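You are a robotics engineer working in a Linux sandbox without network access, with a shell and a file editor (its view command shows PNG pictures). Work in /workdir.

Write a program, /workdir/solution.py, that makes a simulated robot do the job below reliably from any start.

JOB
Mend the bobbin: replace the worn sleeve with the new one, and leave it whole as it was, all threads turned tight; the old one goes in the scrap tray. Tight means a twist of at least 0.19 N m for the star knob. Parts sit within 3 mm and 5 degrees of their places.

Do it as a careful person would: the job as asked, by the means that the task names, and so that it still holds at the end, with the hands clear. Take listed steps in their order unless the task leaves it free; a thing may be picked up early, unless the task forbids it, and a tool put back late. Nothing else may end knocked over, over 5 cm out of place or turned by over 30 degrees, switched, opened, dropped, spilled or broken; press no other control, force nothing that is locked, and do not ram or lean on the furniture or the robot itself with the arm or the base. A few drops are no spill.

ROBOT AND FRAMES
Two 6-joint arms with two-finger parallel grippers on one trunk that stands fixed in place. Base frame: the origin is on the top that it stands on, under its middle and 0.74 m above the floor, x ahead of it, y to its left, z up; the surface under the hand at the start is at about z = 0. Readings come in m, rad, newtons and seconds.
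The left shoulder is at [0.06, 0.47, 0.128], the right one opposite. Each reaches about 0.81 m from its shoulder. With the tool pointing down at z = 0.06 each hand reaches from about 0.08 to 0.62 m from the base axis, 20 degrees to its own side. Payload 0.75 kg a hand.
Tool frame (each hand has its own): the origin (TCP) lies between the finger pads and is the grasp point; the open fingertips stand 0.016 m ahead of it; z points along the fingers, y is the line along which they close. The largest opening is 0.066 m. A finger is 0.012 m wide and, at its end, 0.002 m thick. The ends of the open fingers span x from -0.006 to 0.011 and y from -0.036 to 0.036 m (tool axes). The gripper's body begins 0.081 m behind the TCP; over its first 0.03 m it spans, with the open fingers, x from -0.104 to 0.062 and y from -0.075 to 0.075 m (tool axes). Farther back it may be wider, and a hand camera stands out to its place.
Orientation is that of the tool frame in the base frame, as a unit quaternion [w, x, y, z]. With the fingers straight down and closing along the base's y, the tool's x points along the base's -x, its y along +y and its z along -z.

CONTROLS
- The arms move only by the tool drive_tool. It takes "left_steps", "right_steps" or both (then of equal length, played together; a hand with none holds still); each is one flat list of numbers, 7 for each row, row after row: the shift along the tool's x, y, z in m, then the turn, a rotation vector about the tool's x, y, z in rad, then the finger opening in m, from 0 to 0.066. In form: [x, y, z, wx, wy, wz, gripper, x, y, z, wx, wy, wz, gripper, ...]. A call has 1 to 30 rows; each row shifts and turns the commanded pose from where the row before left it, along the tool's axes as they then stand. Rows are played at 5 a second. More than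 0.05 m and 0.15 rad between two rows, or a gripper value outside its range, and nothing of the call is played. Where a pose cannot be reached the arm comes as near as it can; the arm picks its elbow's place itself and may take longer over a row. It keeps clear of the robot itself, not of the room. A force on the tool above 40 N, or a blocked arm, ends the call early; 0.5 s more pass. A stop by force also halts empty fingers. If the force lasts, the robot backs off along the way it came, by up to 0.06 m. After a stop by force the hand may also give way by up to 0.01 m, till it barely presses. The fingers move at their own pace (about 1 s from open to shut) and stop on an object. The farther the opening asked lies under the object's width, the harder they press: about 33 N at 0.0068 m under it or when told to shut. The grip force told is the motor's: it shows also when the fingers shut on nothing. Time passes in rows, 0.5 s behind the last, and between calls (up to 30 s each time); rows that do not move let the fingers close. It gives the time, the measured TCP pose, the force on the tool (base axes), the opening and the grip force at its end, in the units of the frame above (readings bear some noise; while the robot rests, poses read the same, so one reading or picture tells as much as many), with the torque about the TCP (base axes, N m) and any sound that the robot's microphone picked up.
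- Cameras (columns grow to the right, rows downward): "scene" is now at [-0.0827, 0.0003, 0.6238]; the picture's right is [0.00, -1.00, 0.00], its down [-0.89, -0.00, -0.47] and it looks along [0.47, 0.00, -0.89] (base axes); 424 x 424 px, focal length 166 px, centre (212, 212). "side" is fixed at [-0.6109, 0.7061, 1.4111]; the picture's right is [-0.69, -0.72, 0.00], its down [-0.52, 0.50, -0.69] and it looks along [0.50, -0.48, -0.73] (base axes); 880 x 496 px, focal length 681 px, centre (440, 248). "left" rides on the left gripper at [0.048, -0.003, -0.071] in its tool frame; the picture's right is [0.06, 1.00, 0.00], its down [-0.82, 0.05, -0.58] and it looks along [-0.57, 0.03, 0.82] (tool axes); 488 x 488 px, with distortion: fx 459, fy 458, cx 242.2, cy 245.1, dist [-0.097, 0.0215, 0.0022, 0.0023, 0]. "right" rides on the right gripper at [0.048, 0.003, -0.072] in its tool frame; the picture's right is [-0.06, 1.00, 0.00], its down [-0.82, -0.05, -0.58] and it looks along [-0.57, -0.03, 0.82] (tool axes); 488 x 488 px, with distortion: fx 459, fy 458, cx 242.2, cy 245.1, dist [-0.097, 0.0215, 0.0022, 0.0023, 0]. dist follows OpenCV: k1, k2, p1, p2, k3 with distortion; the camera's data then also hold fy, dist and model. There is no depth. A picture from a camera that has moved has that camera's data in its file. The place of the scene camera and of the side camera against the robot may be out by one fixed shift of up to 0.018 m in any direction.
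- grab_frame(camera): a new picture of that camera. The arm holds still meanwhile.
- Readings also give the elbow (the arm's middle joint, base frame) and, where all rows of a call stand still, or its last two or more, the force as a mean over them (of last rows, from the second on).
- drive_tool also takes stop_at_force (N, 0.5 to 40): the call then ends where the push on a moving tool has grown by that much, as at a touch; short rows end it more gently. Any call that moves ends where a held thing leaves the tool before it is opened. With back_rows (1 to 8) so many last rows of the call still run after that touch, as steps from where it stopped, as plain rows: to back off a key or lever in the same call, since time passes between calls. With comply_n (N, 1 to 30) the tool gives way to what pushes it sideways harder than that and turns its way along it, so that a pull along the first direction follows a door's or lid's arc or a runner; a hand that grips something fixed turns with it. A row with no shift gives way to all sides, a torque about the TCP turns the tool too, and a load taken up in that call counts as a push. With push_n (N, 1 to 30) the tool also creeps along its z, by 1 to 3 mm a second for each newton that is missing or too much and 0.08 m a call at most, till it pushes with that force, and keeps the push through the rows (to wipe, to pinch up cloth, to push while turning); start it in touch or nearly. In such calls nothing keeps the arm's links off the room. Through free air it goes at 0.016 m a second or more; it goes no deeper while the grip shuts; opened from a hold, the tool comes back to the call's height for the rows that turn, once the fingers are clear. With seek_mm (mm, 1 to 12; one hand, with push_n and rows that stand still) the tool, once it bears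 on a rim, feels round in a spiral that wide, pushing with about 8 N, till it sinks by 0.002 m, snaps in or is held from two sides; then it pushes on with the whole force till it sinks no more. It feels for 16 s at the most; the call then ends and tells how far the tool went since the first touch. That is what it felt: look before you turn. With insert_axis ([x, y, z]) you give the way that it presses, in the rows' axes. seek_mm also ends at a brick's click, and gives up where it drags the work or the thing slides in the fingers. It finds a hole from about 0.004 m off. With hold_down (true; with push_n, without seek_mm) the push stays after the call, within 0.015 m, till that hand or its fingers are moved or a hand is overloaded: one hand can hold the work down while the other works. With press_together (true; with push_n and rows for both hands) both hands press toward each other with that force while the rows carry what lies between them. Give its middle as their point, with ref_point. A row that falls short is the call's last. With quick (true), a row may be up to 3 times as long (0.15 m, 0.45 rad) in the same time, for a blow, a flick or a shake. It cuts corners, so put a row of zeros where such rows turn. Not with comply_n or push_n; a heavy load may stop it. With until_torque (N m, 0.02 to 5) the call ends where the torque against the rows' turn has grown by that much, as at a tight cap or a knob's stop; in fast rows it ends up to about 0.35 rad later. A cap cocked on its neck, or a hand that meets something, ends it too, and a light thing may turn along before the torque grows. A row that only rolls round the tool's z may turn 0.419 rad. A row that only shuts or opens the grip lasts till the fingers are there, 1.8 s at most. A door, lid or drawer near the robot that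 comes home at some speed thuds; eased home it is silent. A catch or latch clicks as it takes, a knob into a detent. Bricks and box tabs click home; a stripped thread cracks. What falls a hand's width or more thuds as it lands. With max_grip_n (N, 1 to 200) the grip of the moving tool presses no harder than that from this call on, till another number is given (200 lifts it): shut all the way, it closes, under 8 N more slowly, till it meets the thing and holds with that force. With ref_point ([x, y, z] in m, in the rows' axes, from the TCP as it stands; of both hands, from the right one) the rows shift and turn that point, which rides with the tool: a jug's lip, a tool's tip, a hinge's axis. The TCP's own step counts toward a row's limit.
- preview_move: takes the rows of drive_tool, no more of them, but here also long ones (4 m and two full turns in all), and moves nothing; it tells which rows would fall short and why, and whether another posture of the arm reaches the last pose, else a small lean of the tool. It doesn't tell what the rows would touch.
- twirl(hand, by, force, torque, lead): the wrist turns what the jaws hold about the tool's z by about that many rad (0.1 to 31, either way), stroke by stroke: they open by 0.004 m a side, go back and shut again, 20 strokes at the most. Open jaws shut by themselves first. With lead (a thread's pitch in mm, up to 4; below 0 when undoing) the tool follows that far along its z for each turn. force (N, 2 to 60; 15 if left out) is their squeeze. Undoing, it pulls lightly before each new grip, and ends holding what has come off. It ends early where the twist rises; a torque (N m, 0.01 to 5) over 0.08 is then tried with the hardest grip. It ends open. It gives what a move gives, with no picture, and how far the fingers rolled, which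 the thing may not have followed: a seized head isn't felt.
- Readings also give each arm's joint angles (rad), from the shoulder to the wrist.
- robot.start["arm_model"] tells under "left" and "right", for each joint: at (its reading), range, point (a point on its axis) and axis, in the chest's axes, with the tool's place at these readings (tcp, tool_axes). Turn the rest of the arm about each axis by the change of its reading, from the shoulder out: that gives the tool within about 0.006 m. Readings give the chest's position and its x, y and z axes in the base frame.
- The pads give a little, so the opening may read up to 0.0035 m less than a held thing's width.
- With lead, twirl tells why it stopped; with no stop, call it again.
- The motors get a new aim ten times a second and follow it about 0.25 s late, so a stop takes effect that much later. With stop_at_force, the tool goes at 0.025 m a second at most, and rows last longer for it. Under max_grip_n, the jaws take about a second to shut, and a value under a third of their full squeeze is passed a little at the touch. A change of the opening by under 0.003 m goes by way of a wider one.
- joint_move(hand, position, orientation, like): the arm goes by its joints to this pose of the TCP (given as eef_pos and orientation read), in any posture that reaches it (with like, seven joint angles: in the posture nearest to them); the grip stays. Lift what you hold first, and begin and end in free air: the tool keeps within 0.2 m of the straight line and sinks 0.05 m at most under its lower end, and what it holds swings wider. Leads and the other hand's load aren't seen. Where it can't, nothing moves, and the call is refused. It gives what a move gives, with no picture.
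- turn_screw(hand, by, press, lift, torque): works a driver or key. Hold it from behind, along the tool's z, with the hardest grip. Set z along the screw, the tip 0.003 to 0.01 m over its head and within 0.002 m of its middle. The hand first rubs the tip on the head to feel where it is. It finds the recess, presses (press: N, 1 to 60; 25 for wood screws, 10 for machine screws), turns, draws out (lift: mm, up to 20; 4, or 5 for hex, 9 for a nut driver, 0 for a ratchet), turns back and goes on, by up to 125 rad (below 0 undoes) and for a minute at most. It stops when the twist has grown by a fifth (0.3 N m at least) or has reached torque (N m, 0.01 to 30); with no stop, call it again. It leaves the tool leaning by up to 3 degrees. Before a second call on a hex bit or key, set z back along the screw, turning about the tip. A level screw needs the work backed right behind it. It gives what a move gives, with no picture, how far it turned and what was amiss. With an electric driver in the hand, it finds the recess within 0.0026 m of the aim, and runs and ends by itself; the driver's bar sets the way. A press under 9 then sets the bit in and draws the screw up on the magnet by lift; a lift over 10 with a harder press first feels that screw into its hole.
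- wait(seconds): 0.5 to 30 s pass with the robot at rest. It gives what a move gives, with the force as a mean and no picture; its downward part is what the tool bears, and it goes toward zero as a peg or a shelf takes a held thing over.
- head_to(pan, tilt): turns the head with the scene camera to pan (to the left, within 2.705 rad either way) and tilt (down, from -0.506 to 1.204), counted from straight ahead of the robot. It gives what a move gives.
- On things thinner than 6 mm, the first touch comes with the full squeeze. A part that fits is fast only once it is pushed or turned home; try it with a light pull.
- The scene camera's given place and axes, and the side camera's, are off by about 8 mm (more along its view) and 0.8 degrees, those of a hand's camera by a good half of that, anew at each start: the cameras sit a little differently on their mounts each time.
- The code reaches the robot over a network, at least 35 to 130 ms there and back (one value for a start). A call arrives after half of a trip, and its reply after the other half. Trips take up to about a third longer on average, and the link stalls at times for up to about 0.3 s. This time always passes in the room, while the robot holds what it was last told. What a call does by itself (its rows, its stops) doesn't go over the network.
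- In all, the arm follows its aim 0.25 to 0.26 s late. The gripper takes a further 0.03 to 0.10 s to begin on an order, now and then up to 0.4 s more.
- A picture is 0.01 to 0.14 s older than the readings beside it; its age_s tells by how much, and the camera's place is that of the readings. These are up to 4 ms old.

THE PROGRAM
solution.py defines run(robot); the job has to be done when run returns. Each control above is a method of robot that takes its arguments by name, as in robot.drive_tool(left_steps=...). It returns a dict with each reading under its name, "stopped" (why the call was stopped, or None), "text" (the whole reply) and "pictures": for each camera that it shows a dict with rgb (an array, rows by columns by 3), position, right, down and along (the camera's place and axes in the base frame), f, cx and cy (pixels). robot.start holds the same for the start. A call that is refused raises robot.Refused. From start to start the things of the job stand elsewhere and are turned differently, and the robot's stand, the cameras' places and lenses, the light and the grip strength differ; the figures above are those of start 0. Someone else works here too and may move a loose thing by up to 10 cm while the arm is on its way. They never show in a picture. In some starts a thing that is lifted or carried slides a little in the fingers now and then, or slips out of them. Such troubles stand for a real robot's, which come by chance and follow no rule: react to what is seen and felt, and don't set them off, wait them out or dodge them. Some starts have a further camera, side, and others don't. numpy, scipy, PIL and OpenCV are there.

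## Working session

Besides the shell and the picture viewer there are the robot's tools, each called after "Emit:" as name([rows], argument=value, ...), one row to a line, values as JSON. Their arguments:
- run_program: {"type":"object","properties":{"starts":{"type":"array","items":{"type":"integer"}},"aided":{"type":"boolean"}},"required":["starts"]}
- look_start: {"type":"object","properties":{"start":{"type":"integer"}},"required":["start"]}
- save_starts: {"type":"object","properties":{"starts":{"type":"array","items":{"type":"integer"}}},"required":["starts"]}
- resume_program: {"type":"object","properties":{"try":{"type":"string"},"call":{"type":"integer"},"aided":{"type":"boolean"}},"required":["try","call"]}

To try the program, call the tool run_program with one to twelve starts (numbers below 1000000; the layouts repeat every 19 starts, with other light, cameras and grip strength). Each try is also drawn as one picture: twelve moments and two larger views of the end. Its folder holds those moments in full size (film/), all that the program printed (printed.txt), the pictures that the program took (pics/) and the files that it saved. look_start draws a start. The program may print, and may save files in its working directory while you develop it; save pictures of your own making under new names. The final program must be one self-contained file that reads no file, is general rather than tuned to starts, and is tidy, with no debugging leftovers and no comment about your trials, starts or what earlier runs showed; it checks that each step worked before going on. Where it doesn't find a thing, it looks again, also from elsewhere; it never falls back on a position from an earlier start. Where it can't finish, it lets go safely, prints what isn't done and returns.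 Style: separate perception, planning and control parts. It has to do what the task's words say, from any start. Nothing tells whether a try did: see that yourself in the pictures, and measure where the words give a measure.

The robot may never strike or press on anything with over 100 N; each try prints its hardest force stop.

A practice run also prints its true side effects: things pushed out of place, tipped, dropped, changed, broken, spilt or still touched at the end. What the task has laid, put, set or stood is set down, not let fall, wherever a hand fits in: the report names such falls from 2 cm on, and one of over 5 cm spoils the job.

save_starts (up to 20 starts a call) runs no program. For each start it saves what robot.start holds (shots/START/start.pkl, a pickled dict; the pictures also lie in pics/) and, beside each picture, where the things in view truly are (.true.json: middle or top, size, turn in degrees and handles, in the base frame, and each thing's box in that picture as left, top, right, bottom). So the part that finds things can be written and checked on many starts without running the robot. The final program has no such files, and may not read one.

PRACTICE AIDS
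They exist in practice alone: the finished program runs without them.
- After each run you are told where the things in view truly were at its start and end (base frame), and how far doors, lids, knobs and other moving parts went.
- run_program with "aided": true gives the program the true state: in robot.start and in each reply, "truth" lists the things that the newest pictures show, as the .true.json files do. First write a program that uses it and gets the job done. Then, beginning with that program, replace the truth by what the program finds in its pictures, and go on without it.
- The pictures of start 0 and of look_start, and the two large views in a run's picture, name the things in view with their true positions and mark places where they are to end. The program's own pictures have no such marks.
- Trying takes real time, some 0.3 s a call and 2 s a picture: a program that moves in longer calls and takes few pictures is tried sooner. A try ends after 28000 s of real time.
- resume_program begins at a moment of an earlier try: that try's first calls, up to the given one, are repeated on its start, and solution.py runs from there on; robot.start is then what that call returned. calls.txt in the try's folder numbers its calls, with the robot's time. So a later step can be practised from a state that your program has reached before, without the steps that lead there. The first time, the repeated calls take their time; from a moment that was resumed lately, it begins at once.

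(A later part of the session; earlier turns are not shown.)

```bash
cd /workdir; ls; ls dev dev/parts; wc -l dev/parts/*; cat dev/build.sh; cat dev/parts/p0_base.py
```

```text
dev
pics
runs
shots
solution.py
start0
dev:
FG.json
G.json
__pycache__
build.sh
cal1.pkl
cal1.py
cal2.py
cal3.py
cal4.py
cal5.py
cal6.py
core.py
edit.py
ex.py
geo0.py
hook.py
kin.py
mont.py
parts
sag.py
t1.py
t2.py
t3.py
t4.py
t5.py
t_m.py
t_survey.py
t_z.py
vis.py

dev/parts:
p0_base.py
p1_vision.py
p2_belief.py
p3_survey.py
p4_plan.py
p5_control.py
p6_job.py
  165 dev/parts/p0_base.py
  308 dev/parts/p1_vision.py
  165 dev/parts/p2_belief.py
  117 dev/parts/p3_survey.py
  247 dev/parts/p4_plan.py
  148 dev/parts/p5_control.py
  553 dev/parts/p6_job.py
 1703 total
#!/bin/sh
cd /workdir/dev && cat parts/p*.py > core.py
"""Mends the sanding bobbin: knob off, worn sleeve into the tray, new sleeve on, knob tight.

Perception fits the parts' outlines to the pictures and keeps one Kalman estimate of the parts
and of the arms' own errors. Planning picks postures and ways that keep clear of the room.
Control drives the soft joints. The job ties them together and checks every step.
"""
from collections import Counter
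from contextlib import suppress
from functools import partial
from types import SimpleNamespace

import cv2
import numpy as np
from scipy.spatial.transform import Rotation

HANDS = ('left', 'right')
UP = np.array([0.0, 0.0, 1.0])
WIDE_OPEN = 0.066

# Sizes in metres. Each thing's frame lies in the middle of its underside, z up.
PLATE = (0.0504, 0.0655, 0.014)
COLLAR_R, COLLAR_TOP = 0.029, 0.030
DRUM_R, CHAMFER_FOOT, CHAMFER_R, DRUM_TOP = 0.025, 0.116, 0.0228, 0.119
STUD_R, STUD_TIP_R, STUD_TOP = 0.0049, 0.004, 0.133
PITCH, THREAD_START = 0.0015, 0.128
SLEEVE_R, BORE_R, SLEEVE_H = 0.0275, 0.0255, 0.088
FLANGE_R, FLANGE_H = 0.0269, 0.0031
STAR_R, STAR_LOBE, STAR_FOOT, STAR_EDGE, KNOB_H = 0.0198, 0.0018, 0.0179, 0.0294, 0.0321
TRAY, TRAY_FLOOR = (0.060, 0.075, 0.035), 0.004
CLEATS = (0.073, 0.088, 0.015)
LEAFLET_HALF, LEAFLET_DEPTH, LEAFLET_LEAN, LEAFLET_H = 0.21, 0.193, 0.125, 0.265

TITLE = {'stand': 'bobbin stand', 'tray': 'scrap tray', 'knob': 'star knob', 'worn': 'worn sleeve',
         'new': 'new sleeve'}
MIDDLE = {'stand': 0.0, 'tray': 0.0, 'knob': KNOB_H / 2, 'worn': SLEEVE_H / 2, 'new': SLEEVE_H / 2}


class Trouble(Exception):
    """A step did not work out."""


# =================================================================================================
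# Geometry
# =================================================================================================

def frame(turn=np.eye(3), place=(0, 0, 0)):
    pose = np.eye(4)
    pose[:3, :3], pose[:3, 3] = turn, place
    return pose


def shift(x=0.0, y=0.0, z=0.0):
    return frame(place=(x, y, z))


def rot(vector):
    return cv2.Rodrigues(np.asarray(vector, float))[0]


def rotvec(matrix):
    return Rotation.from_matrix(matrix).as_rotvec()


def spin(angle):
    return frame(rot(UP * angle))


def twist(six):
    return frame(rot(six[3:]), six[:3])


def inv(pose):
    return frame(pose[:3, :3].T, -pose[:3, :3].T @ pose[:3, 3])


def apply(pose, points):
    return points @ pose[:3, :3].T + pose[:3, 3]


def adjoint(pose):
    turn = pose[:3, :3]
    return np.block([[turn, np.cross(pose[:3, 3], turn.T).T], [np.zeros((3, 3)), turn]])


def unit(vectors):
    return vectors / np.maximum(np.linalg.norm(vectors, axis=-1, keepdims=True), 1e-12)


def circle(count):
    angle = np.arange(count) * 2 * np.pi / count
    return np.stack([np.cos(angle), np.sin(angle), 0 * angle], 1)


def lean(pose):
    """The angle between a frame's z axis and its parent's."""
    return np.arccos(np.clip(pose[2, 2], -1, 1))


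def heading(pose):
    return np.arctan2(pose[1, 0], pose[0, 0])


def headed(pose, angle):
    """The pose turned about its own z axis so that its x axis heads this way in the room."""
    return pose @ spin(angle - heading(pose))


def wrap(angle):
    return (angle + np.pi) % (2 * np.pi) - np.pi


def axes_frame(columns, place):
    u, _, vt = np.linalg.svd(np.array(columns, float).T)
    return frame(u @ vt, place)


class Chain:
    """The kinematics of one arm."""

    def __init__(self, start, hand):
        model = start['arm_model'][hand]
        chest = axes_frame(start['chest axes'], start['chest position'])
        self.moving = [i for i, (low, high) in enumerate(model['range']) if high > low]
        self.start = np.array(model['at'])[self.moving]
        self.low, self.high = np.array(model['range'])[self.moving].T
        self.points = apply(chest, np.array(model['point'])[self.moving])
        self.axes = unit(np.array(model['axis'])[self.moving] @ chest[:3, :3].T)
        self.start_tool = chest @ axes_frame(model['tool_axes'], model['tcp'])
        self.shoulder = self.points[1]

    def links(self, joints):
        """The tool's pose, and a point and the direction of each joint's axis."""
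        pose, points, axes = np.eye(4), [], []
        for point, axis, angle in zip(self.points, self.axes, joints - self.start):
            points.append(apply(pose, point))
            axes.append(pose[:3, :3] @ axis)
            turn = rot(axis * angle)
            pose = pose @ frame(turn, point - turn @ point)
        return pose @ self.start_tool, np.array(points), np.array(axes)

    def tool(self, joints):
        return self.links(joints)[0]

    def solve(self, goal, seed):
        """The joint angles near the seed that put the tool at the goal, or None."""
        joints = np.array(seed, float)
        for _ in range(30):
            pose, points, axes = self.links(joints)
            miss = np.r_[goal[:3, 3] - pose[:3, 3], rotvec(goal[:3, :3] @ pose[:3, :3].T)]
            if np.abs(miss).max() < 3e-5:
                return joints
            rates = np.vstack([np.cross(axes, pose[:3, 3] - points).T, axes.T])
            step = np.linalg.solve(rates.T @ rates + 1e-5 * np.eye(6), rates.T @ miss)
            joints = joints + step * min(1, 0.5 / np.abs(step).max())
        return None

    def margin(self, joints):
        """How far a posture is from the joints' ends and from a stretched elbow or wrist."""
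        _, points, _ = self.links(joints)
        upper, fore = unit(points[2] - points[1]), unit(points[4] - points[2])
        bend = np.arccos(np.clip(upper @ fore, -1, 1))
        return min((joints - self.low).min(), (self.high - joints).min(), bend - 0.3,
                   joints[4] - 0.15)
```

```bash
cd /workdir; cat dev/parts/p1_vision.py
```

```text
# =================================================================================================
# Perception: pictures, outlines and the fit between them
# =================================================================================================

# The kinds of edge, named after the colour inside, and how red, green and blue change outwards.
BLUE, DARK, RED, TAN, YELLOW, LIGHT, ANY, UNSEEN = 0, 1, 2, 3, 4, 5, 6, -1
CONTRAST = np.array([[1, 0, -1], [0.5, 0.5, 0.5], [-1.4, 1, 0.4], [-1, 0, 1], [-0.5, -0.5, 1],
                     [-0.5, -0.5, -0.5], [0, 0, 0]], np.float32)

# One finger in the tool frame: the corners of its tip and the edges that run back from them.
FINGER_TIP = np.array([[-0.0007, 0, 0.016], [0.0092, 0, 0.016], [0.0092, 0.002, 0.016]])
FINGER_EDGE = np.array([[-0.361, 0.1, -1], [0.2, 0.434, -1]])


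class View:
    """A picture, freed of lens distortion and colour cast."""

    def __init__(self, picture, camera):
        self.camera = camera
        self.focal = np.array([picture['f'], picture.get('fy', picture['f'])], float)
        self.centre = np.array([picture['cx'], picture['cy']], float)
        self.given = axes_frame([picture[k] for k in ('right', 'down', 'along')], picture['position'])
        self.raw = np.asarray(picture['rgb']).astype(np.float32)
        self.size = np.array(self.raw.shape[1::-1])
        if 'dist' in picture:
            lens = np.eye(3)
            lens[[0, 1], [0, 1]], lens[:2, 2] = self.focal, self.centre
            maps = cv2.initUndistortRectifyMap(lens, np.array(picture['dist'], float), None, lens,
                                               tuple(self.size.tolist()), cv2.CV_32FC1)
            self.raw = cv2.remap(self.raw, *maps, cv2.INTER_CUBIC, borderMode=cv2.BORDER_REPLICATE)
        light = self.raw.mean(2)
        self.balance(np.median(self.raw[light >= np.percentile(light, 55)], 0))
        self.hidden = np.zeros(light.shape, np.uint8)

    def balance(self, neutral):
        self.rgb = cv2.GaussianBlur(self.raw / np.maximum(neutral, 1).astype(np.float32), (0, 0), 0.7)

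    def project(self, points):
        return points[..., :2] / np.maximum(points[..., 2:], 1e-3) * self.focal + self.centre

    def sample(self, image, pixels):
        """The image's values at the pixels, and zero outside it."""
        whole = np.round(pixels).astype(int)
        inside = ((whole >= 2) & (whole < self.size - 2)).all(-1)
        whole = np.clip(whole, 0, self.size - 1)
        return (image[whole[..., 1], whole[..., 0]].T * inside.T).T

    def usable(self, pixels):
        return self.sample(self.hidden == 0, pixels)

    def hide_fingers(self, tool, opening):
        """Masks the camera's own fingers; tool is the tool's pose in the camera's frame."""
        self.hidden[:] = 0
        for side in (-1, 1):
            tip = (FINGER_TIP + [0, opening / 2, 0]) * [1, side, 1]
            back = tip[::2] + FINGER_EDGE * [1, side, 1] * [[0.095], [0.065]]
            corners = self.project(apply(tool, np.vstack([tip, back[::-1]])))
            cv2.fillPoly(self.hidden, [np.round(corners).astype(np.int32)], 1)
        self.hidden = cv2.dilate(self.hidden, np.ones((11, 11), np.uint8))


class Outline:
    """Samples of the edges of one thing as seen from an eye, and the tubes that it fills."""

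    def __init__(self, eye):
        self.eye, self.edges, self.tubes = eye, [], []

    def add(self, points, along, outward, kind):
        self.edges.append((points, np.broadcast_to(along, points.shape),
                           np.broadcast_to(outward, points.shape), np.broadcast_to(kind, len(points))))

    def corner(self, points, along, face_a, face_b, kind, crease=UNSEEN):
        """An edge between two faces: a contour where one of them shows, a crease where both do."""
        shown = sum(((self.eye - points) * face).sum(1) > 0 for face in (face_a, face_b))
        self.add(points, along, face_a + face_b, np.array([UNSEEN, kind, crease])[shown])

    def ring(self, radius, z, up, kind, crease=UNSEEN, count=48, inner=False):
        ray = circle(count)
        self.corner(ray * radius + UP * z, np.cross(UP, ray), -ray if inner else ray, UP * up, kind, crease)

    def sides(self, radius, low, high, kind, count):
        distance = np.hypot(*self.eye[:2])
        heights = low + (high - low) * (np.arange(count) + 0.5) / count
        for side in (-1, 1):
            angle = np.arctan2(self.eye[1], self.eye[0]) + side * np.arccos(min(1, radius / distance))
            ray = np.array([np.cos(angle), np.sin(angle), 0])
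            self.add(ray * radius + heights[:, None] * UP, UP, ray,
                     kind if distance > 1.1 * radius else UNSEEN)

    def rectangle(self, half_x, half_y, z, up, kind, count):
        for outward in circle(4):
            along = np.cross(UP, outward)
            spread = np.linspace(-0.92, 0.92, count)[:, None]
            self.corner((outward + along * spread) * [half_x, half_y, 0] + UP * z, along, outward,
                        UP * up, kind)

    def tube(self, radius, low, high, bore=0.0, middle=(0, 0)):
        self.tubes.append((radius - 3e-4, bore + 3e-4 if bore else 0, low, high, np.r_[middle, 0]))

    def hides(self, points):
        """Which of the points lie behind this thing."""
        hit = np.zeros(len(points), bool)
        way = points - self.eye
        rise = np.where(abs(way[:, 2]) < 1e-9, 1e-9, way[:, 2])
        for radius, bore, low, high, middle in self.tubes:
            eye = self.eye - middle
            ends = np.sort([(low - eye[2]) / rise, (high - eye[2]) / rise], 0).clip(0, 1)
            closest = (-(way[:, :2] @ eye[:2]) / np.maximum((way[:, :2] ** 2).sum(1), 1e-12)).clip(*ends)
            off = np.linalg.norm(eye[:2] + np.vstack([closest, ends])[..., None] * way[:, :2], axis=2)
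            hit |= (ends[0] < ends[1]) & (off[0] < radius) & (off[1:].max(0) > bore)
        return hit


def draw_stand(shape):
    shape.rectangle(*PLATE, 1, BLUE, 26)
    shape.ring(COLLAR_R, COLLAR_TOP - 0.0014, 1, ANY, ANY, 40)
    shape.sides(DRUM_R, COLLAR_TOP, CHAMFER_FOOT, DARK, 22)
    ray = circle(40)
    bevel = unit(ray * (DRUM_TOP - CHAMFER_FOOT) + UP * (DRUM_R - CHAMFER_R))
    shape.corner(ray * DRUM_R + UP * CHAMFER_FOOT, np.cross(UP, ray), ray, bevel, DARK)
    shape.corner(ray * CHAMFER_R + UP * DRUM_TOP, np.cross(UP, ray), bevel, UP, DARK)
    shape.sides(STUD_R, DRUM_TOP, STUD_TOP - 0.002, ANY, 6)
    shape.ring(STUD_TIP_R, STUD_TOP, 1, LIGHT, ANY, 32)
    shape.tube(COLLAR_R, COLLAR_TOP - 0.005, COLLAR_TOP - 0.002)
    shape.tube(DRUM_R, COLLAR_TOP, CHAMFER_FOOT)
    shape.tube(CHAMFER_R, CHAMFER_FOOT, DRUM_TOP)
    shape.tube(STUD_TIP_R, DRUM_TOP, STUD_TOP - 1e-4)


def draw_sleeve(shape, kind):
    shape.sides(SLEEVE_R, 0, SLEEVE_H, kind, 22)
    for z, up in ((0, -1), (SLEEVE_H, 1)):
        shape.ring(SLEEVE_R, z, up, ANY if up > 0 else kind, ANY if kind == RED else UNSEEN)
        shape.ring(BORE_R, z, up, ANY, LIGHT, inner=True)
    shape.tube(SLEEVE_R, 2e-4, SLEEVE_H - 2e-4, BORE_R)


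def draw_knob(shape):
    shape.ring(FLANGE_R, FLANGE_H, 1, ANY, count=60)
    shape.ring(FLANGE_R, 0, -1, ANY, count=60)
    ray = circle(72)
    angle = np.arctan2(ray[:, 1:2], ray[:, :1])
    radius = STAR_R + STAR_LOBE * np.cos(6 * angle)
    along = unit(np.cross(UP, ray) * radius - ray * 6 * STAR_LOBE * np.sin(6 * angle))
    outward = np.cross(along, UP)
    bevel = unit(outward + UP)
    shape.corner(ray * radius + UP * STAR_FOOT, along, outward, -UP, DARK)
    shape.corner(ray * radius + UP * STAR_EDGE, along, outward, bevel, DARK)
    shape.corner(ray * radius * 0.857 + UP * KNOB_H, along, bevel, UP, DARK)
    shape.tube(FLANGE_R, 0, FLANGE_H)
    shape.tube(STAR_R - STAR_LOBE, STAR_FOOT, STAR_EDGE)
    for lobe in circle(6):
        shape.tube(0.0063, STAR_FOOT, STAR_EDGE, middle=lobe[:2] * (STAR_R + STAR_LOBE - 0.0063))


def draw_tray(shape):
    shape.rectangle(*TRAY, 1, YELLOW, 26)
    shape.rectangle(*TRAY[:2], 0, -1, YELLOW, 26)


def draw_fingers(shape, opening):
    for side in (-1, 1):
        near, far, rear = (FINGER_TIP + [0, opening / 2, 0]) * [1, side, 1]
        inner, outer = FINGER_EDGE * [1, side, 1]
        for first, span, outward, count in ((near, inner * 0.045, (-1, -side, 0), 24),
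                                            (far, near - far, (0, -side, 1), 12),
                                            (rear, outer * 0.018, (1, 0.2 * side, 0.3), 16)):
            part = (np.arange(count)[:, None] + 0.7) / (count + 0.4)
            shape.add(first + part * span, unit(span), np.array(outward, float), DARK)


DRAWINGS = {'stand': draw_stand, 'knob': draw_knob, 'tray': draw_tray,
            'worn': lambda shape: draw_sleeve(shape, TAN), 'new': lambda shape: draw_sleeve(shape, RED)}


class Matcher:
    """Fits the outlines of some things to the edges in a view.

    things maps a name to its pose in the camera's frame and its drawing. Those in names are
    fitted, each by a small twist in its own frame; the others only hide what is behind them.
    The twists are basis @ u, where u has a unit normal prior.
    """

    def __init__(self, view, things, names, basis):
        self.view, self.things, self.names, self.basis = view, things, names, basis

    def predict(self, u):
        """The visible samples: pixel, outward normal, kind, owner, and pixels moved per unit of u."""
        twists = dict(zip(self.names, (self.basis @ u).reshape(-1, 6)))
        shapes = {}
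        for name, (pose, draw) in self.things.items():
            pose = pose @ twist(twists[name]) if name in twists else pose
            shapes[name] = pose, Outline(inv(pose)[:3, 3])
            draw(shapes[name][1])
        parts = []
        for index, name in enumerate(self.names):
            pose, shape = shapes[name]
            local, along, outward, kind = (np.concatenate(column) for column in zip(*shape.edges))
            points, probes = apply(pose, local), apply(pose, local + outward * 2e-4)
            pixel = self.view.project(points)
            normal = unit(self.view.project(apply(pose, local + along * 1e-4)) - pixel)[:, ::-1] * [1, -1]
            normal *= np.where(((self.view.project(probes) - pixel) * normal).sum(1) < 0, -1, 1)[:, None]
            seen = (kind != UNSEEN) & (points[:, 2] > 0.02) & self.view.usable(pixel)
            for other_pose, other in shapes.values():
                seen[seen] = ~other.hides(apply(inv(other_pose), probes[seen]))
            local, points, normal = local[seen], points[seen], normal[seen]
            slope = normal * self.view.focal / points[:, 2:]
            slope = np.c_[slope, -(slope * points[:, :2]).sum(1) / points[:, 2]] @ pose[:3, :3]
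            rates = np.c_[slope, np.cross(local, slope)] @ self.basis[6 * index:6 * index + 6]
            parts.append((pixel[seen], normal, kind[seen], np.full(seen.sum(), index), rates))
        fields = (np.concatenate(column) for column in zip(*parts))
        return SimpleNamespace(**dict(zip(('pixel', 'normal', 'kind', 'owner', 'rates'), fields)))

    def edges_across(self, samples, reach):
        """Along each sample's normal: the place and strength of the best edges of its kind."""
        steps = np.arange(-reach - 2, reach + 3)
        line = (samples.pixel[:, None] + samples.normal[:, None] * steps[:, None]).astype(np.float32)
        aside = (samples.normal[:, None, ::-1] * [1, -1]).astype(np.float32)
        colour = sum(cv2.remap(self.view.rgb, line + aside * k, None, cv2.INTER_LINEAR,
                               borderMode=cv2.BORDER_REPLICATE) for k in (-1, 0, 1)) / 3
        change = (colour[:, 2:] - colour[:, :-2]) / 2
        answer = np.where((samples.kind == ANY)[:, None], 0.7 * np.linalg.norm(change, axis=2),
                          np.einsum('nlc,nc->nl', change, CONTRAST[samples.kind]))
        before, here, after = answer[:, :-2], answer[:, 1:-1], answer[:, 2:]
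        peak = (here > before) & (here >= after) & (here > 0.008) & self.view.usable(line[:, 2:-2])
        place = steps[2:-2] + peak * 0.5 * (before - after) / np.minimum(before - 2 * here + after, -1e-9)
        contrast = (here / (colour[:, 2:-2].mean(2) + 0.25)) ** 2
        strength = peak * contrast / (contrast + 0.035 ** 2)
        best = np.argsort(-strength, 1)[:, :6]
        return np.take_along_axis(place, best, 1), np.take_along_axis(strength, best, 1)

    def climb(self, samples, reach, widths, prior_offset, steps):
        """Moves each trial step to the nearest best fit, under ever narrower kernels."""
        place, strength = self.edges_across(samples, reach)
        rates, grid = samples.rates, np.arange(-2 * reach, 2 * reach + 1) / 2
        rows, size = np.arange(len(rates)), rates.shape[1]
        products = (rates[:, :, None] * rates[:, None]).reshape(len(rates), -1)
        for width in widths:
            pull = strength[:, None] * np.exp(-0.5 * ((grid[:, None] - place[:, None]) / width) ** 2)
            score, target = pull.max(2), np.take_along_axis(place, pull.argmax(2), 1)
            variance = (3 * width) ** 2
            for _ in range(4):
                cell = np.round((steps @ rates.T + reach) * 2).astype(int)
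                inside = (cell >= 0) & (cell < len(grid))
                cell = cell.clip(0, len(grid) - 1)
                weight = score[rows, cell] * inside
                information = (weight @ products).reshape(-1, size, size) / variance + np.eye(size)
                drive = (weight * target[rows, cell]) @ rates / variance - prior_offset
                steps = np.linalg.solve(information, drive[..., None])[..., 0]
        merit = weight.sum(1) - ((prior_offset + steps) ** 2).sum(1)
        best = merit.argmax()
        return SimpleNamespace(u=prior_offset + steps[best], weight=weight[best], merit=merit[best],
                               information=information[best], samples=samples)

    def refine(self, u, spread):
        random, wide = np.random.default_rng(0), int(np.clip(2.5 * spread, 8, 24))
        for reach, widths, trials in ((wide, (wide / 6, 1.5), 60), (8, (1.5, 1), 60), (5, (1,), 0),
                                      (5, (0.8,), 0)):
            samples = self.predict(u)
            if len(samples.pixel) < 25:
                return None
            stiffness = samples.rates.T @ samples.rates / len(samples.rates) / (reach / 5) ** 2
            scatter = np.linalg.cholesky(np.linalg.inv(stiffness + np.eye(len(u))))
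            steps = np.vstack([0 * u, random.normal(size=(trials, len(u))) @ scatter.T])
            fit = self.climb(samples, reach, widths, u, steps)
            u = fit.u
        fit.support = fit.weight.mean()
        return fit

    def likely_shifts(self, samples, span, step=3):
        """The three shifts under which the outline best matches the blurred picture."""
        cells = int(span / step) + 1
        soft = cv2.GaussianBlur(self.view.rgb, (0, 0), 3)[::step, ::step]
        gain = (self.view.hidden[::step, ::step] == 0)[..., None] / (soft.mean(2, keepdims=True) + 0.25)
        slopes = [np.pad(np.gradient(soft, axis=axis) * gain, [(cells, cells + 1)] * 2 + [(0, 0)])
                  @ CONTRAST.T for axis in (1, 0)]
        score = np.zeros((2 * cells + 1,) * 2)
        for (x, y), normal, kind in zip(np.round(samples.pixel / step).astype(int), samples.normal,
                                        samples.kind):
            window = np.s_[y:y + len(score), x:x + len(score), kind]
            answer = normal[0] * slopes[0][window] + normal[1] * slopes[1][window]
            score += answer * np.where(answer > 0, answer, -0.3 * answer) / (answer ** 2 + 0.05 ** 2)
        shifts = []
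        for _ in range(3):
            y, x = np.unravel_index(score.argmax(), score.shape)
            shifts.append(np.array([x - cells, y - cells]) * step)
            score[max(0, y - 5):y + 6, max(0, x - 5):x + 6] = -np.inf
        return shifts

    def fit(self):
        size = self.basis.shape[1]
        samples = self.predict(np.zeros(size))
        if len(samples.pixel) < 25:
            return None
        rates, count = samples.rates, len(samples.rates)
        spread = np.percentile(np.linalg.norm(rates, axis=1), 80)
        shifts = self.likely_shifts(samples, min(3.5 * spread, 150)) if spread > 4 else []
        best = None
        for offset in shifts + [np.zeros(2)]:
            u = np.linalg.solve(rates.T @ rates + 4 * count * np.eye(size), rates.T @ (samples.normal @ offset))
            fit = self.refine(u, spread)
            if fit and (best is None or fit.merit > best.merit):
                best = fit
            if best and best.support > 0.62:
                break
        return best
```

```bash
cd /workdir; cat dev/parts/p2_belief.py dev/parts/p3_survey.py
```

```text
# =================================================================================================
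# Perception: what is believed about the arms and the things
# =================================================================================================

def doubt(across, along, tilt, turn):
    """The covariance of a pose from deviations in metres and degrees, about its z axis and across."""
    return np.diag([across, across, along, *np.radians([tilt, tilt, turn])]) ** 2


def level_doubt(name, pose, *deviations):
    """A doubt about a thing's middle in the room's axes, as a covariance in the thing's own frame."""
    change = adjoint(inv(pose) @ shift(*apply(pose, UP * MIDDLE[name])))
    return change @ doubt(*deviations) @ change.T


class Belief:
    """A Kalman estimate of each arm's joint errors and of the pose of every camera and thing.

    Cameras and things hang from a parent: the room (None), a hand or another thing.
    """

    NAMES = HANDS + ('left eye', 'right eye', 'scene eye') + tuple(DRAWINGS)
    JOINT_ERROR = np.radians([1.2, 1.2, 1.5, 2.5, 2.5, 2.5])
    JOINT_DRIFT = np.radians([0.08, 0.08, 0.1, 0.15, 0.15, 0.2])
    GRIP_PLAY = np.diag([0.0015, 0.0004, 0.002, *np.radians([1, 3, 1])]) ** 2

    def __init__(self, start):
        self.block = {name: np.s_[6 * i:6 * i + 6] for i, name in enumerate(self.NAMES)}
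        self.cov = np.zeros((6 * len(self.NAMES),) * 2)
        self.chain = {hand: Chain(start, hand) for hand in HANDS}
        self.joints = {hand: self.chain[hand].start for hand in HANDS}
        self.error = {hand: np.zeros(6) for hand in HANDS}
        self.opening = {hand: start[hand + '_opening'] for hand in HANDS}
        self.parent, self.local, self.given_mount, self.last_seen = {}, {}, {}, {}
        self.place('scene eye', View(start['pictures']['scene'], 'scene').given, doubt(0.012, 0.015, 0.8, 0.8))
        for hand in HANDS:
            self.loosen(hand, np.diag(self.JOINT_ERROR ** 2))
            self.given_mount[hand] = inv(self.pose(hand)) @ View(start['pictures'][hand], hand).given
            self.place(hand + ' eye', self.given_mount[hand], doubt(0.003, 0.005, 0.4, 0.4), hand)

    def pose(self, name, within=None):
        if within is not None:
            return inv(self.pose(within)) @ self.pose(name)
        if name is None:
            return np.eye(4)
        if name in HANDS:
            return self.chain[name].tool(self.joints[name] + self.error[name])
        return self.pose(self.parent[name]) @ self.local[name]

    def motion(self, name):
        """How a frame moves in the room for each component of the estimate's error."""
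        rates = np.zeros((6, len(self.cov)))
        if name in HANDS:
            _, points, axes = self.chain[name].links(self.joints[name] + self.error[name])
            rates[:, self.block[name]] = np.vstack([np.cross(points, axes).T, axes.T])
        elif name is not None:
            rates = self.motion(self.parent[name])
            rates[:, self.block[name]] = adjoint(self.pose(name))
        return rates

    def sway(self, name, within):
        """The same as seen from another frame, as a twist in the frame's own axes."""
        return adjoint(inv(self.pose(name))) @ (self.motion(name) - self.motion(within))

    def loosen(self, name, cov):
        self.cov[self.block[name], self.block[name]] += cov

    def grip_play(self, name):
        """The doubt about a held thing, which may slide between the pads or swing about them."""
        change = adjoint(inv(self.local[name]))
        return change @ self.GRIP_PLAY @ change.T

    def place(self, name, pose, cov, parent=None):
        """Forgets all about a thing and starts again from a guess."""
        self.parent[name], self.local[name] = parent, pose
        self.cov[self.block[name]] = self.cov[:, self.block[name]] = 0
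        self.loosen(name, cov)

    def attach(self, name, parent, cov):
        """From now on the thing moves with the parent."""
        change = np.eye(len(self.cov))
        change[self.block[name]] = self.sway(name, parent)
        self.local[name], self.parent[name] = self.pose(name, parent), parent
        self.cov = change @ self.cov @ change.T
        self.loosen(name, cov)

    def forget(self, name, note=True):
        """Gives a thing up as lost, and all that hangs from it, noting where it was."""
        for child in self.children(name):
            self.forget(child, note)
        if note:
            self.last_seen[name] = self.pose(name)[:3, 3]
        del self.parent[name], self.local[name]

    def children(self, parent):
        return [name for name in self.things() if self.parent[name] == parent]

    def things(self):
        return [name for name in DRAWINGS if name in self.local]

    def read_tool(self, hand, pose, seed=None):
        """Takes in where the motors say that the tool is."""
        seed = self.joints[hand] if seed is None else seed
        joints = self.chain[hand].solve(pose, seed)
        joints = seed if joints is None else joints
        moved = np.abs(joints - self.joints[hand])
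        share = np.r_[[moved[:5].max()] * 5, moved.max()].clip(0, 0.5) / 0.5
        self.loosen(hand, np.diag(self.JOINT_DRIFT ** 2 * share))
        self.joints[hand] = joints

    def correct(self, rates, expected, change, left):
        """Updates from a quantity whose covariance fell from expected to left as it moved by change."""
        gain = self.cov @ rates.T @ np.linalg.inv(expected)
        self.cov = self.cov - gain @ (expected - left) @ gain.T
        self.cov = (self.cov + self.cov.T) / 2
        step = gain @ change
        for hand in HANDS:
            self.error[hand] = self.error[hand] + step[self.block[hand]]
        for name in self.local:
            self.local[name] = self.local[name] @ twist(step[self.block[name]])

    def require(self, name, within, misfit, deviations):
        """Takes in that misfit(the thing's pose in the other frame) is about zero."""
        pose = self.pose(name, within)
        slope = np.array([misfit(pose @ twist(step)) - misfit(pose) for step in 1e-5 * np.eye(6)]).T / 1e-5
        rates = slope @ self.sway(name, within)
        expected = rates @ self.cov @ rates.T + np.diag(np.square(deviations))
        self.correct(rates, expected, -misfit(pose), 0 * expected)

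    def match(self, view, names, slack):
        """Fits the named things in the view; slack is the error of the drawing itself."""
        eye = view.camera + ' eye'
        things = {name: (self.pose(name, eye), DRAWINGS[name]) for name in self.things()}
        if view.camera in names:
            opening = self.opening[view.camera]
            things = {view.camera: (self.pose(view.camera, eye), lambda shape: draw_fingers(shape, opening))}
        elif view.camera in HANDS:
            view.hide_fingers(self.pose(view.camera, eye), self.opening[view.camera])
        rates = np.vstack([self.sway(name, eye) for name in names])
        expected = rates @ self.cov @ rates.T + np.kron(np.eye(len(names)), slack)
        basis = np.linalg.cholesky(expected)
        fit = Matcher(view, things, names, basis).fit()
        if fit:
            fit.evidence = rates, expected, basis @ fit.u, basis @ np.linalg.inv(fit.information) @ basis.T
        return fit

    def observe(self, view, *names, jump=None, least=0.35, slack=doubt(2e-4, 2e-4, 0.1, 0.2)):
        """Corrects the estimate from the view. Tells whether the things were there to be seen.

        jump is the covariance of a sudden move that the first of them may have made.
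        """
        fit, before = self.match(view, names, slack), self.cov.copy()
        if jump is not None:
            self.loosen(names[0], jump)
            moved = self.match(view, names, slack)
            if moved and moved.support >= least and (not fit or moved.merit > 1.06 * fit.merit + 2):
                fit = moved
            else:
                self.cov = before
        if fit is None or fit.support < least:
            return False
        self.correct(*fit.evidence)
        return True


# =================================================================================================
# Perception: finding things on the table
# =================================================================================================

def resting_poses(name):
    """The ways in which a loose thing may rest, with its middle over the origin."""
    poses = [np.eye(4)]
    if name in ('worn', 'new'):
        lying = shift(-SLEEVE_H / 2, 0, SLEEVE_R) @ frame(rot([0, np.pi / 2, 0]))
        poses += [spin(angle) @ lying for angle in np.radians(np.arange(0, 180, 20))]
    return poses


class Survey:
    """The table as one camera sees it, with colours taken against the table's own.

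    known holds balls (x, y, z, radius) round what is already accounted for.
    """

    def __init__(self, view, eye, known=np.zeros((0, 4))):
        self.view, self.eye = view, eye
        covered = view.hidden.copy()
        for ball in np.c_[apply(inv(eye), known[:, :3]), known[:, 3]]:
            if ball[2] > ball[3] + 0.02:
                radius = view.focal[0] * ball[3] * np.linalg.norm(ball[:3]) / ball[2] ** 2
                cv2.circle(covered, np.round(view.project(ball[:3])).astype(int).tolist(), int(radius) + 1, 1, -1)
        self.open = covered == 0
        grid = np.stack(np.meshgrid(np.arange(0, 0.5, 0.01), np.arange(-0.45, 0.45, 0.01), [0]), -1)
        pixels = self.pixels(grid.reshape(-1, 3))
        colours = view.sample(view.raw, pixels[view.sample(self.open, pixels)])
        if len(colours) > 50:
            view.balance(np.median(colours[colours.mean(1) >= np.percentile(colours.mean(1), 40)], 0))
        red, green, blue = np.log(np.maximum(view.rgb, 0.03)).transpose(2, 0, 1)
        self.light, self.blueness, self.redness = (red + green + blue) / 3, blue - red, red - green

    def pixels(self, points):
        return self.view.project(apply(inv(self.eye), points))

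    def places(self, pixels, height):
        """Where the rays through the pixels meet a level plane."""
        rays = np.c_[(pixels - self.view.centre) / self.view.focal, np.ones(len(pixels))] @ self.eye[:3, :3].T
        return self.eye[:3, 3] + rays * (height - self.eye[2, 3]) / np.minimum(rays[:, 2:], -1e-3)

    def patches(self, mask, height):
        """The places of the mask's connected patches within the arms' reach, the largest first."""
        joined = cv2.morphologyEx(mask.astype(np.uint8), cv2.MORPH_CLOSE, np.ones((3, 3), np.uint8))
        count, labels, stats, _ = cv2.connectedComponentsWithStats(joined)
        smallest = 1.6e-4 * (self.view.focal[0] / (self.eye[2, 3] - height)) ** 2
        found = []
        for label in 1 + np.argsort(-stats[1:, cv2.CC_STAT_AREA]):
            if stats[label, cv2.CC_STAT_AREA] >= smallest:
                places = self.places(np.argwhere(labels == label)[:, ::-1], height)
                x, y, _ = places.mean(0)
                if -0.1 < x < 0.75 and -0.75 < y < 0.56:
                    found.append(places)
        return found

    def rectangles(self, mask, size):
        """Poses for a flat rectangle of this size, its long side along y."""
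        for places in self.patches(mask, size[2]):
            middle, (first, second), angle = cv2.minAreaRect(places[:, :2].astype(np.float32))
            if 0.5 < max(first, second) / size[1] / 2 < 1.5 and min(first, second) > 0.6 * size[0]:
                yield shift(*middle) @ spin(wrap(2 * np.radians(angle + 90 * (first > second))) / 2)

    def guesses(self, name):
        """Rough poses, on the table, of the patches that have the thing's colour."""
        if name == 'stand':
            return list(self.rectangles(self.blueness > 0.3, PLATE))
        if name == 'tray':
            return list(self.rectangles((self.blueness < -0.35) & (self.redness < 0.2), (*TRAY[:2], 0.025)))
        red = (self.redness > 0.35) & (self.blueness < -0.25)
        mask, height = {'new': (red, 0.04), 'worn': ((self.blueness < -0.15) & self.open & ~red, 0.04),
                        'knob': ((self.light < -0.75) & (self.redness < 0.2) & self.open, 0.022)}[name]
        return [shift(*places.mean(0)[:2]) for places in self.patches(mask, height)
                if np.ptp(places, axis=0).max() < 0.16]

    def on_leaflet(self, pose, leaflet):
        """Whether what seems to stand at the pose is only drawn on the leaflet."""
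        if leaflet is None:
            return False
        eye, spot = apply(inv(leaflet), np.array([self.eye[:3, 3], pose[:3, 3] + 0.03 * UP]))
        before, behind = (point @ [LEAFLET_H, 0, -LEAFLET_LEAN] for point in (eye, spot))
        crossing = eye + (spot - eye) * before / (before - behind)
        return behind > -0.003 and abs(crossing[1]) < LEAFLET_HALF

    def leaflet(self):
        """The pose of the middle of the leaflet's front foot, x pointing backwards, or None."""
        paper = (abs(self.blueness - 0.13) < 0.055) & (abs(self.redness + 0.045) < 0.035) & (self.light > -0.1)
        table = (abs(self.blueness) < 0.06) & (abs(self.redness) < 0.05)
        wall = (abs(self.blueness - 0.2) < 0.06) & (abs(self.redness + 0.12) < 0.03)
        evidence = paper - ((table | wall) & (self.light > -0.7)).astype(np.float32)
        evidence = cv2.GaussianBlur(evidence, (0, 0), 1.0)
        patches = self.patches(paper, 0.08)
        if not patches or len(patches[0]) < 200:
            return None
        side, slope = np.array([0, LEAFLET_HALF, 0]), np.array([LEAFLET_LEAN, 0, LEAFLET_H])
        back = np.array([LEAFLET_DEPTH, 0, 0])
        across, part = np.linspace(-0.95, 0.95, 15)[:, None], np.linspace(0.1, 0.9, 7)[:, None]
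        inside = np.vstack([across * side + rise * slope for rise in (0.04, 0.3, 0.6, 0.95)]
                           + [part * way + 0.95 * end for way in (slope, back) for end in (side, -side)])
        outside = np.vstack([across * side - 0.06 * back, part * back + 1.06 * side,
                             part * slope - 1.06 * side])
        best = np.r_[np.median(patches[0], 0)[:2], 0.0]
        for span in (0.24, 0.06, 0.02):
            steps, top = np.linspace(-span, span, 21), (-np.inf, best)
            places = best[:2] + np.stack(np.meshgrid(steps, steps), -1).reshape(-1, 2)
            for angle in best[2] + 3 * steps:
                score = 0
                for points, sign in ((inside, 1), (outside, -1)):
                    pixels = self.pixels(apply(spin(angle), points) + np.c_[places, 0 * places[:, 0]][:, None])
                    score = score + sign * self.view.sample(evidence, pixels).sum(1)
                if score.max() > top[0]:
                    top = score.max(), np.r_[places[score.argmax()], angle]
            best = top[1]
        return shift(*best[:2]) @ spin(best[2])
```

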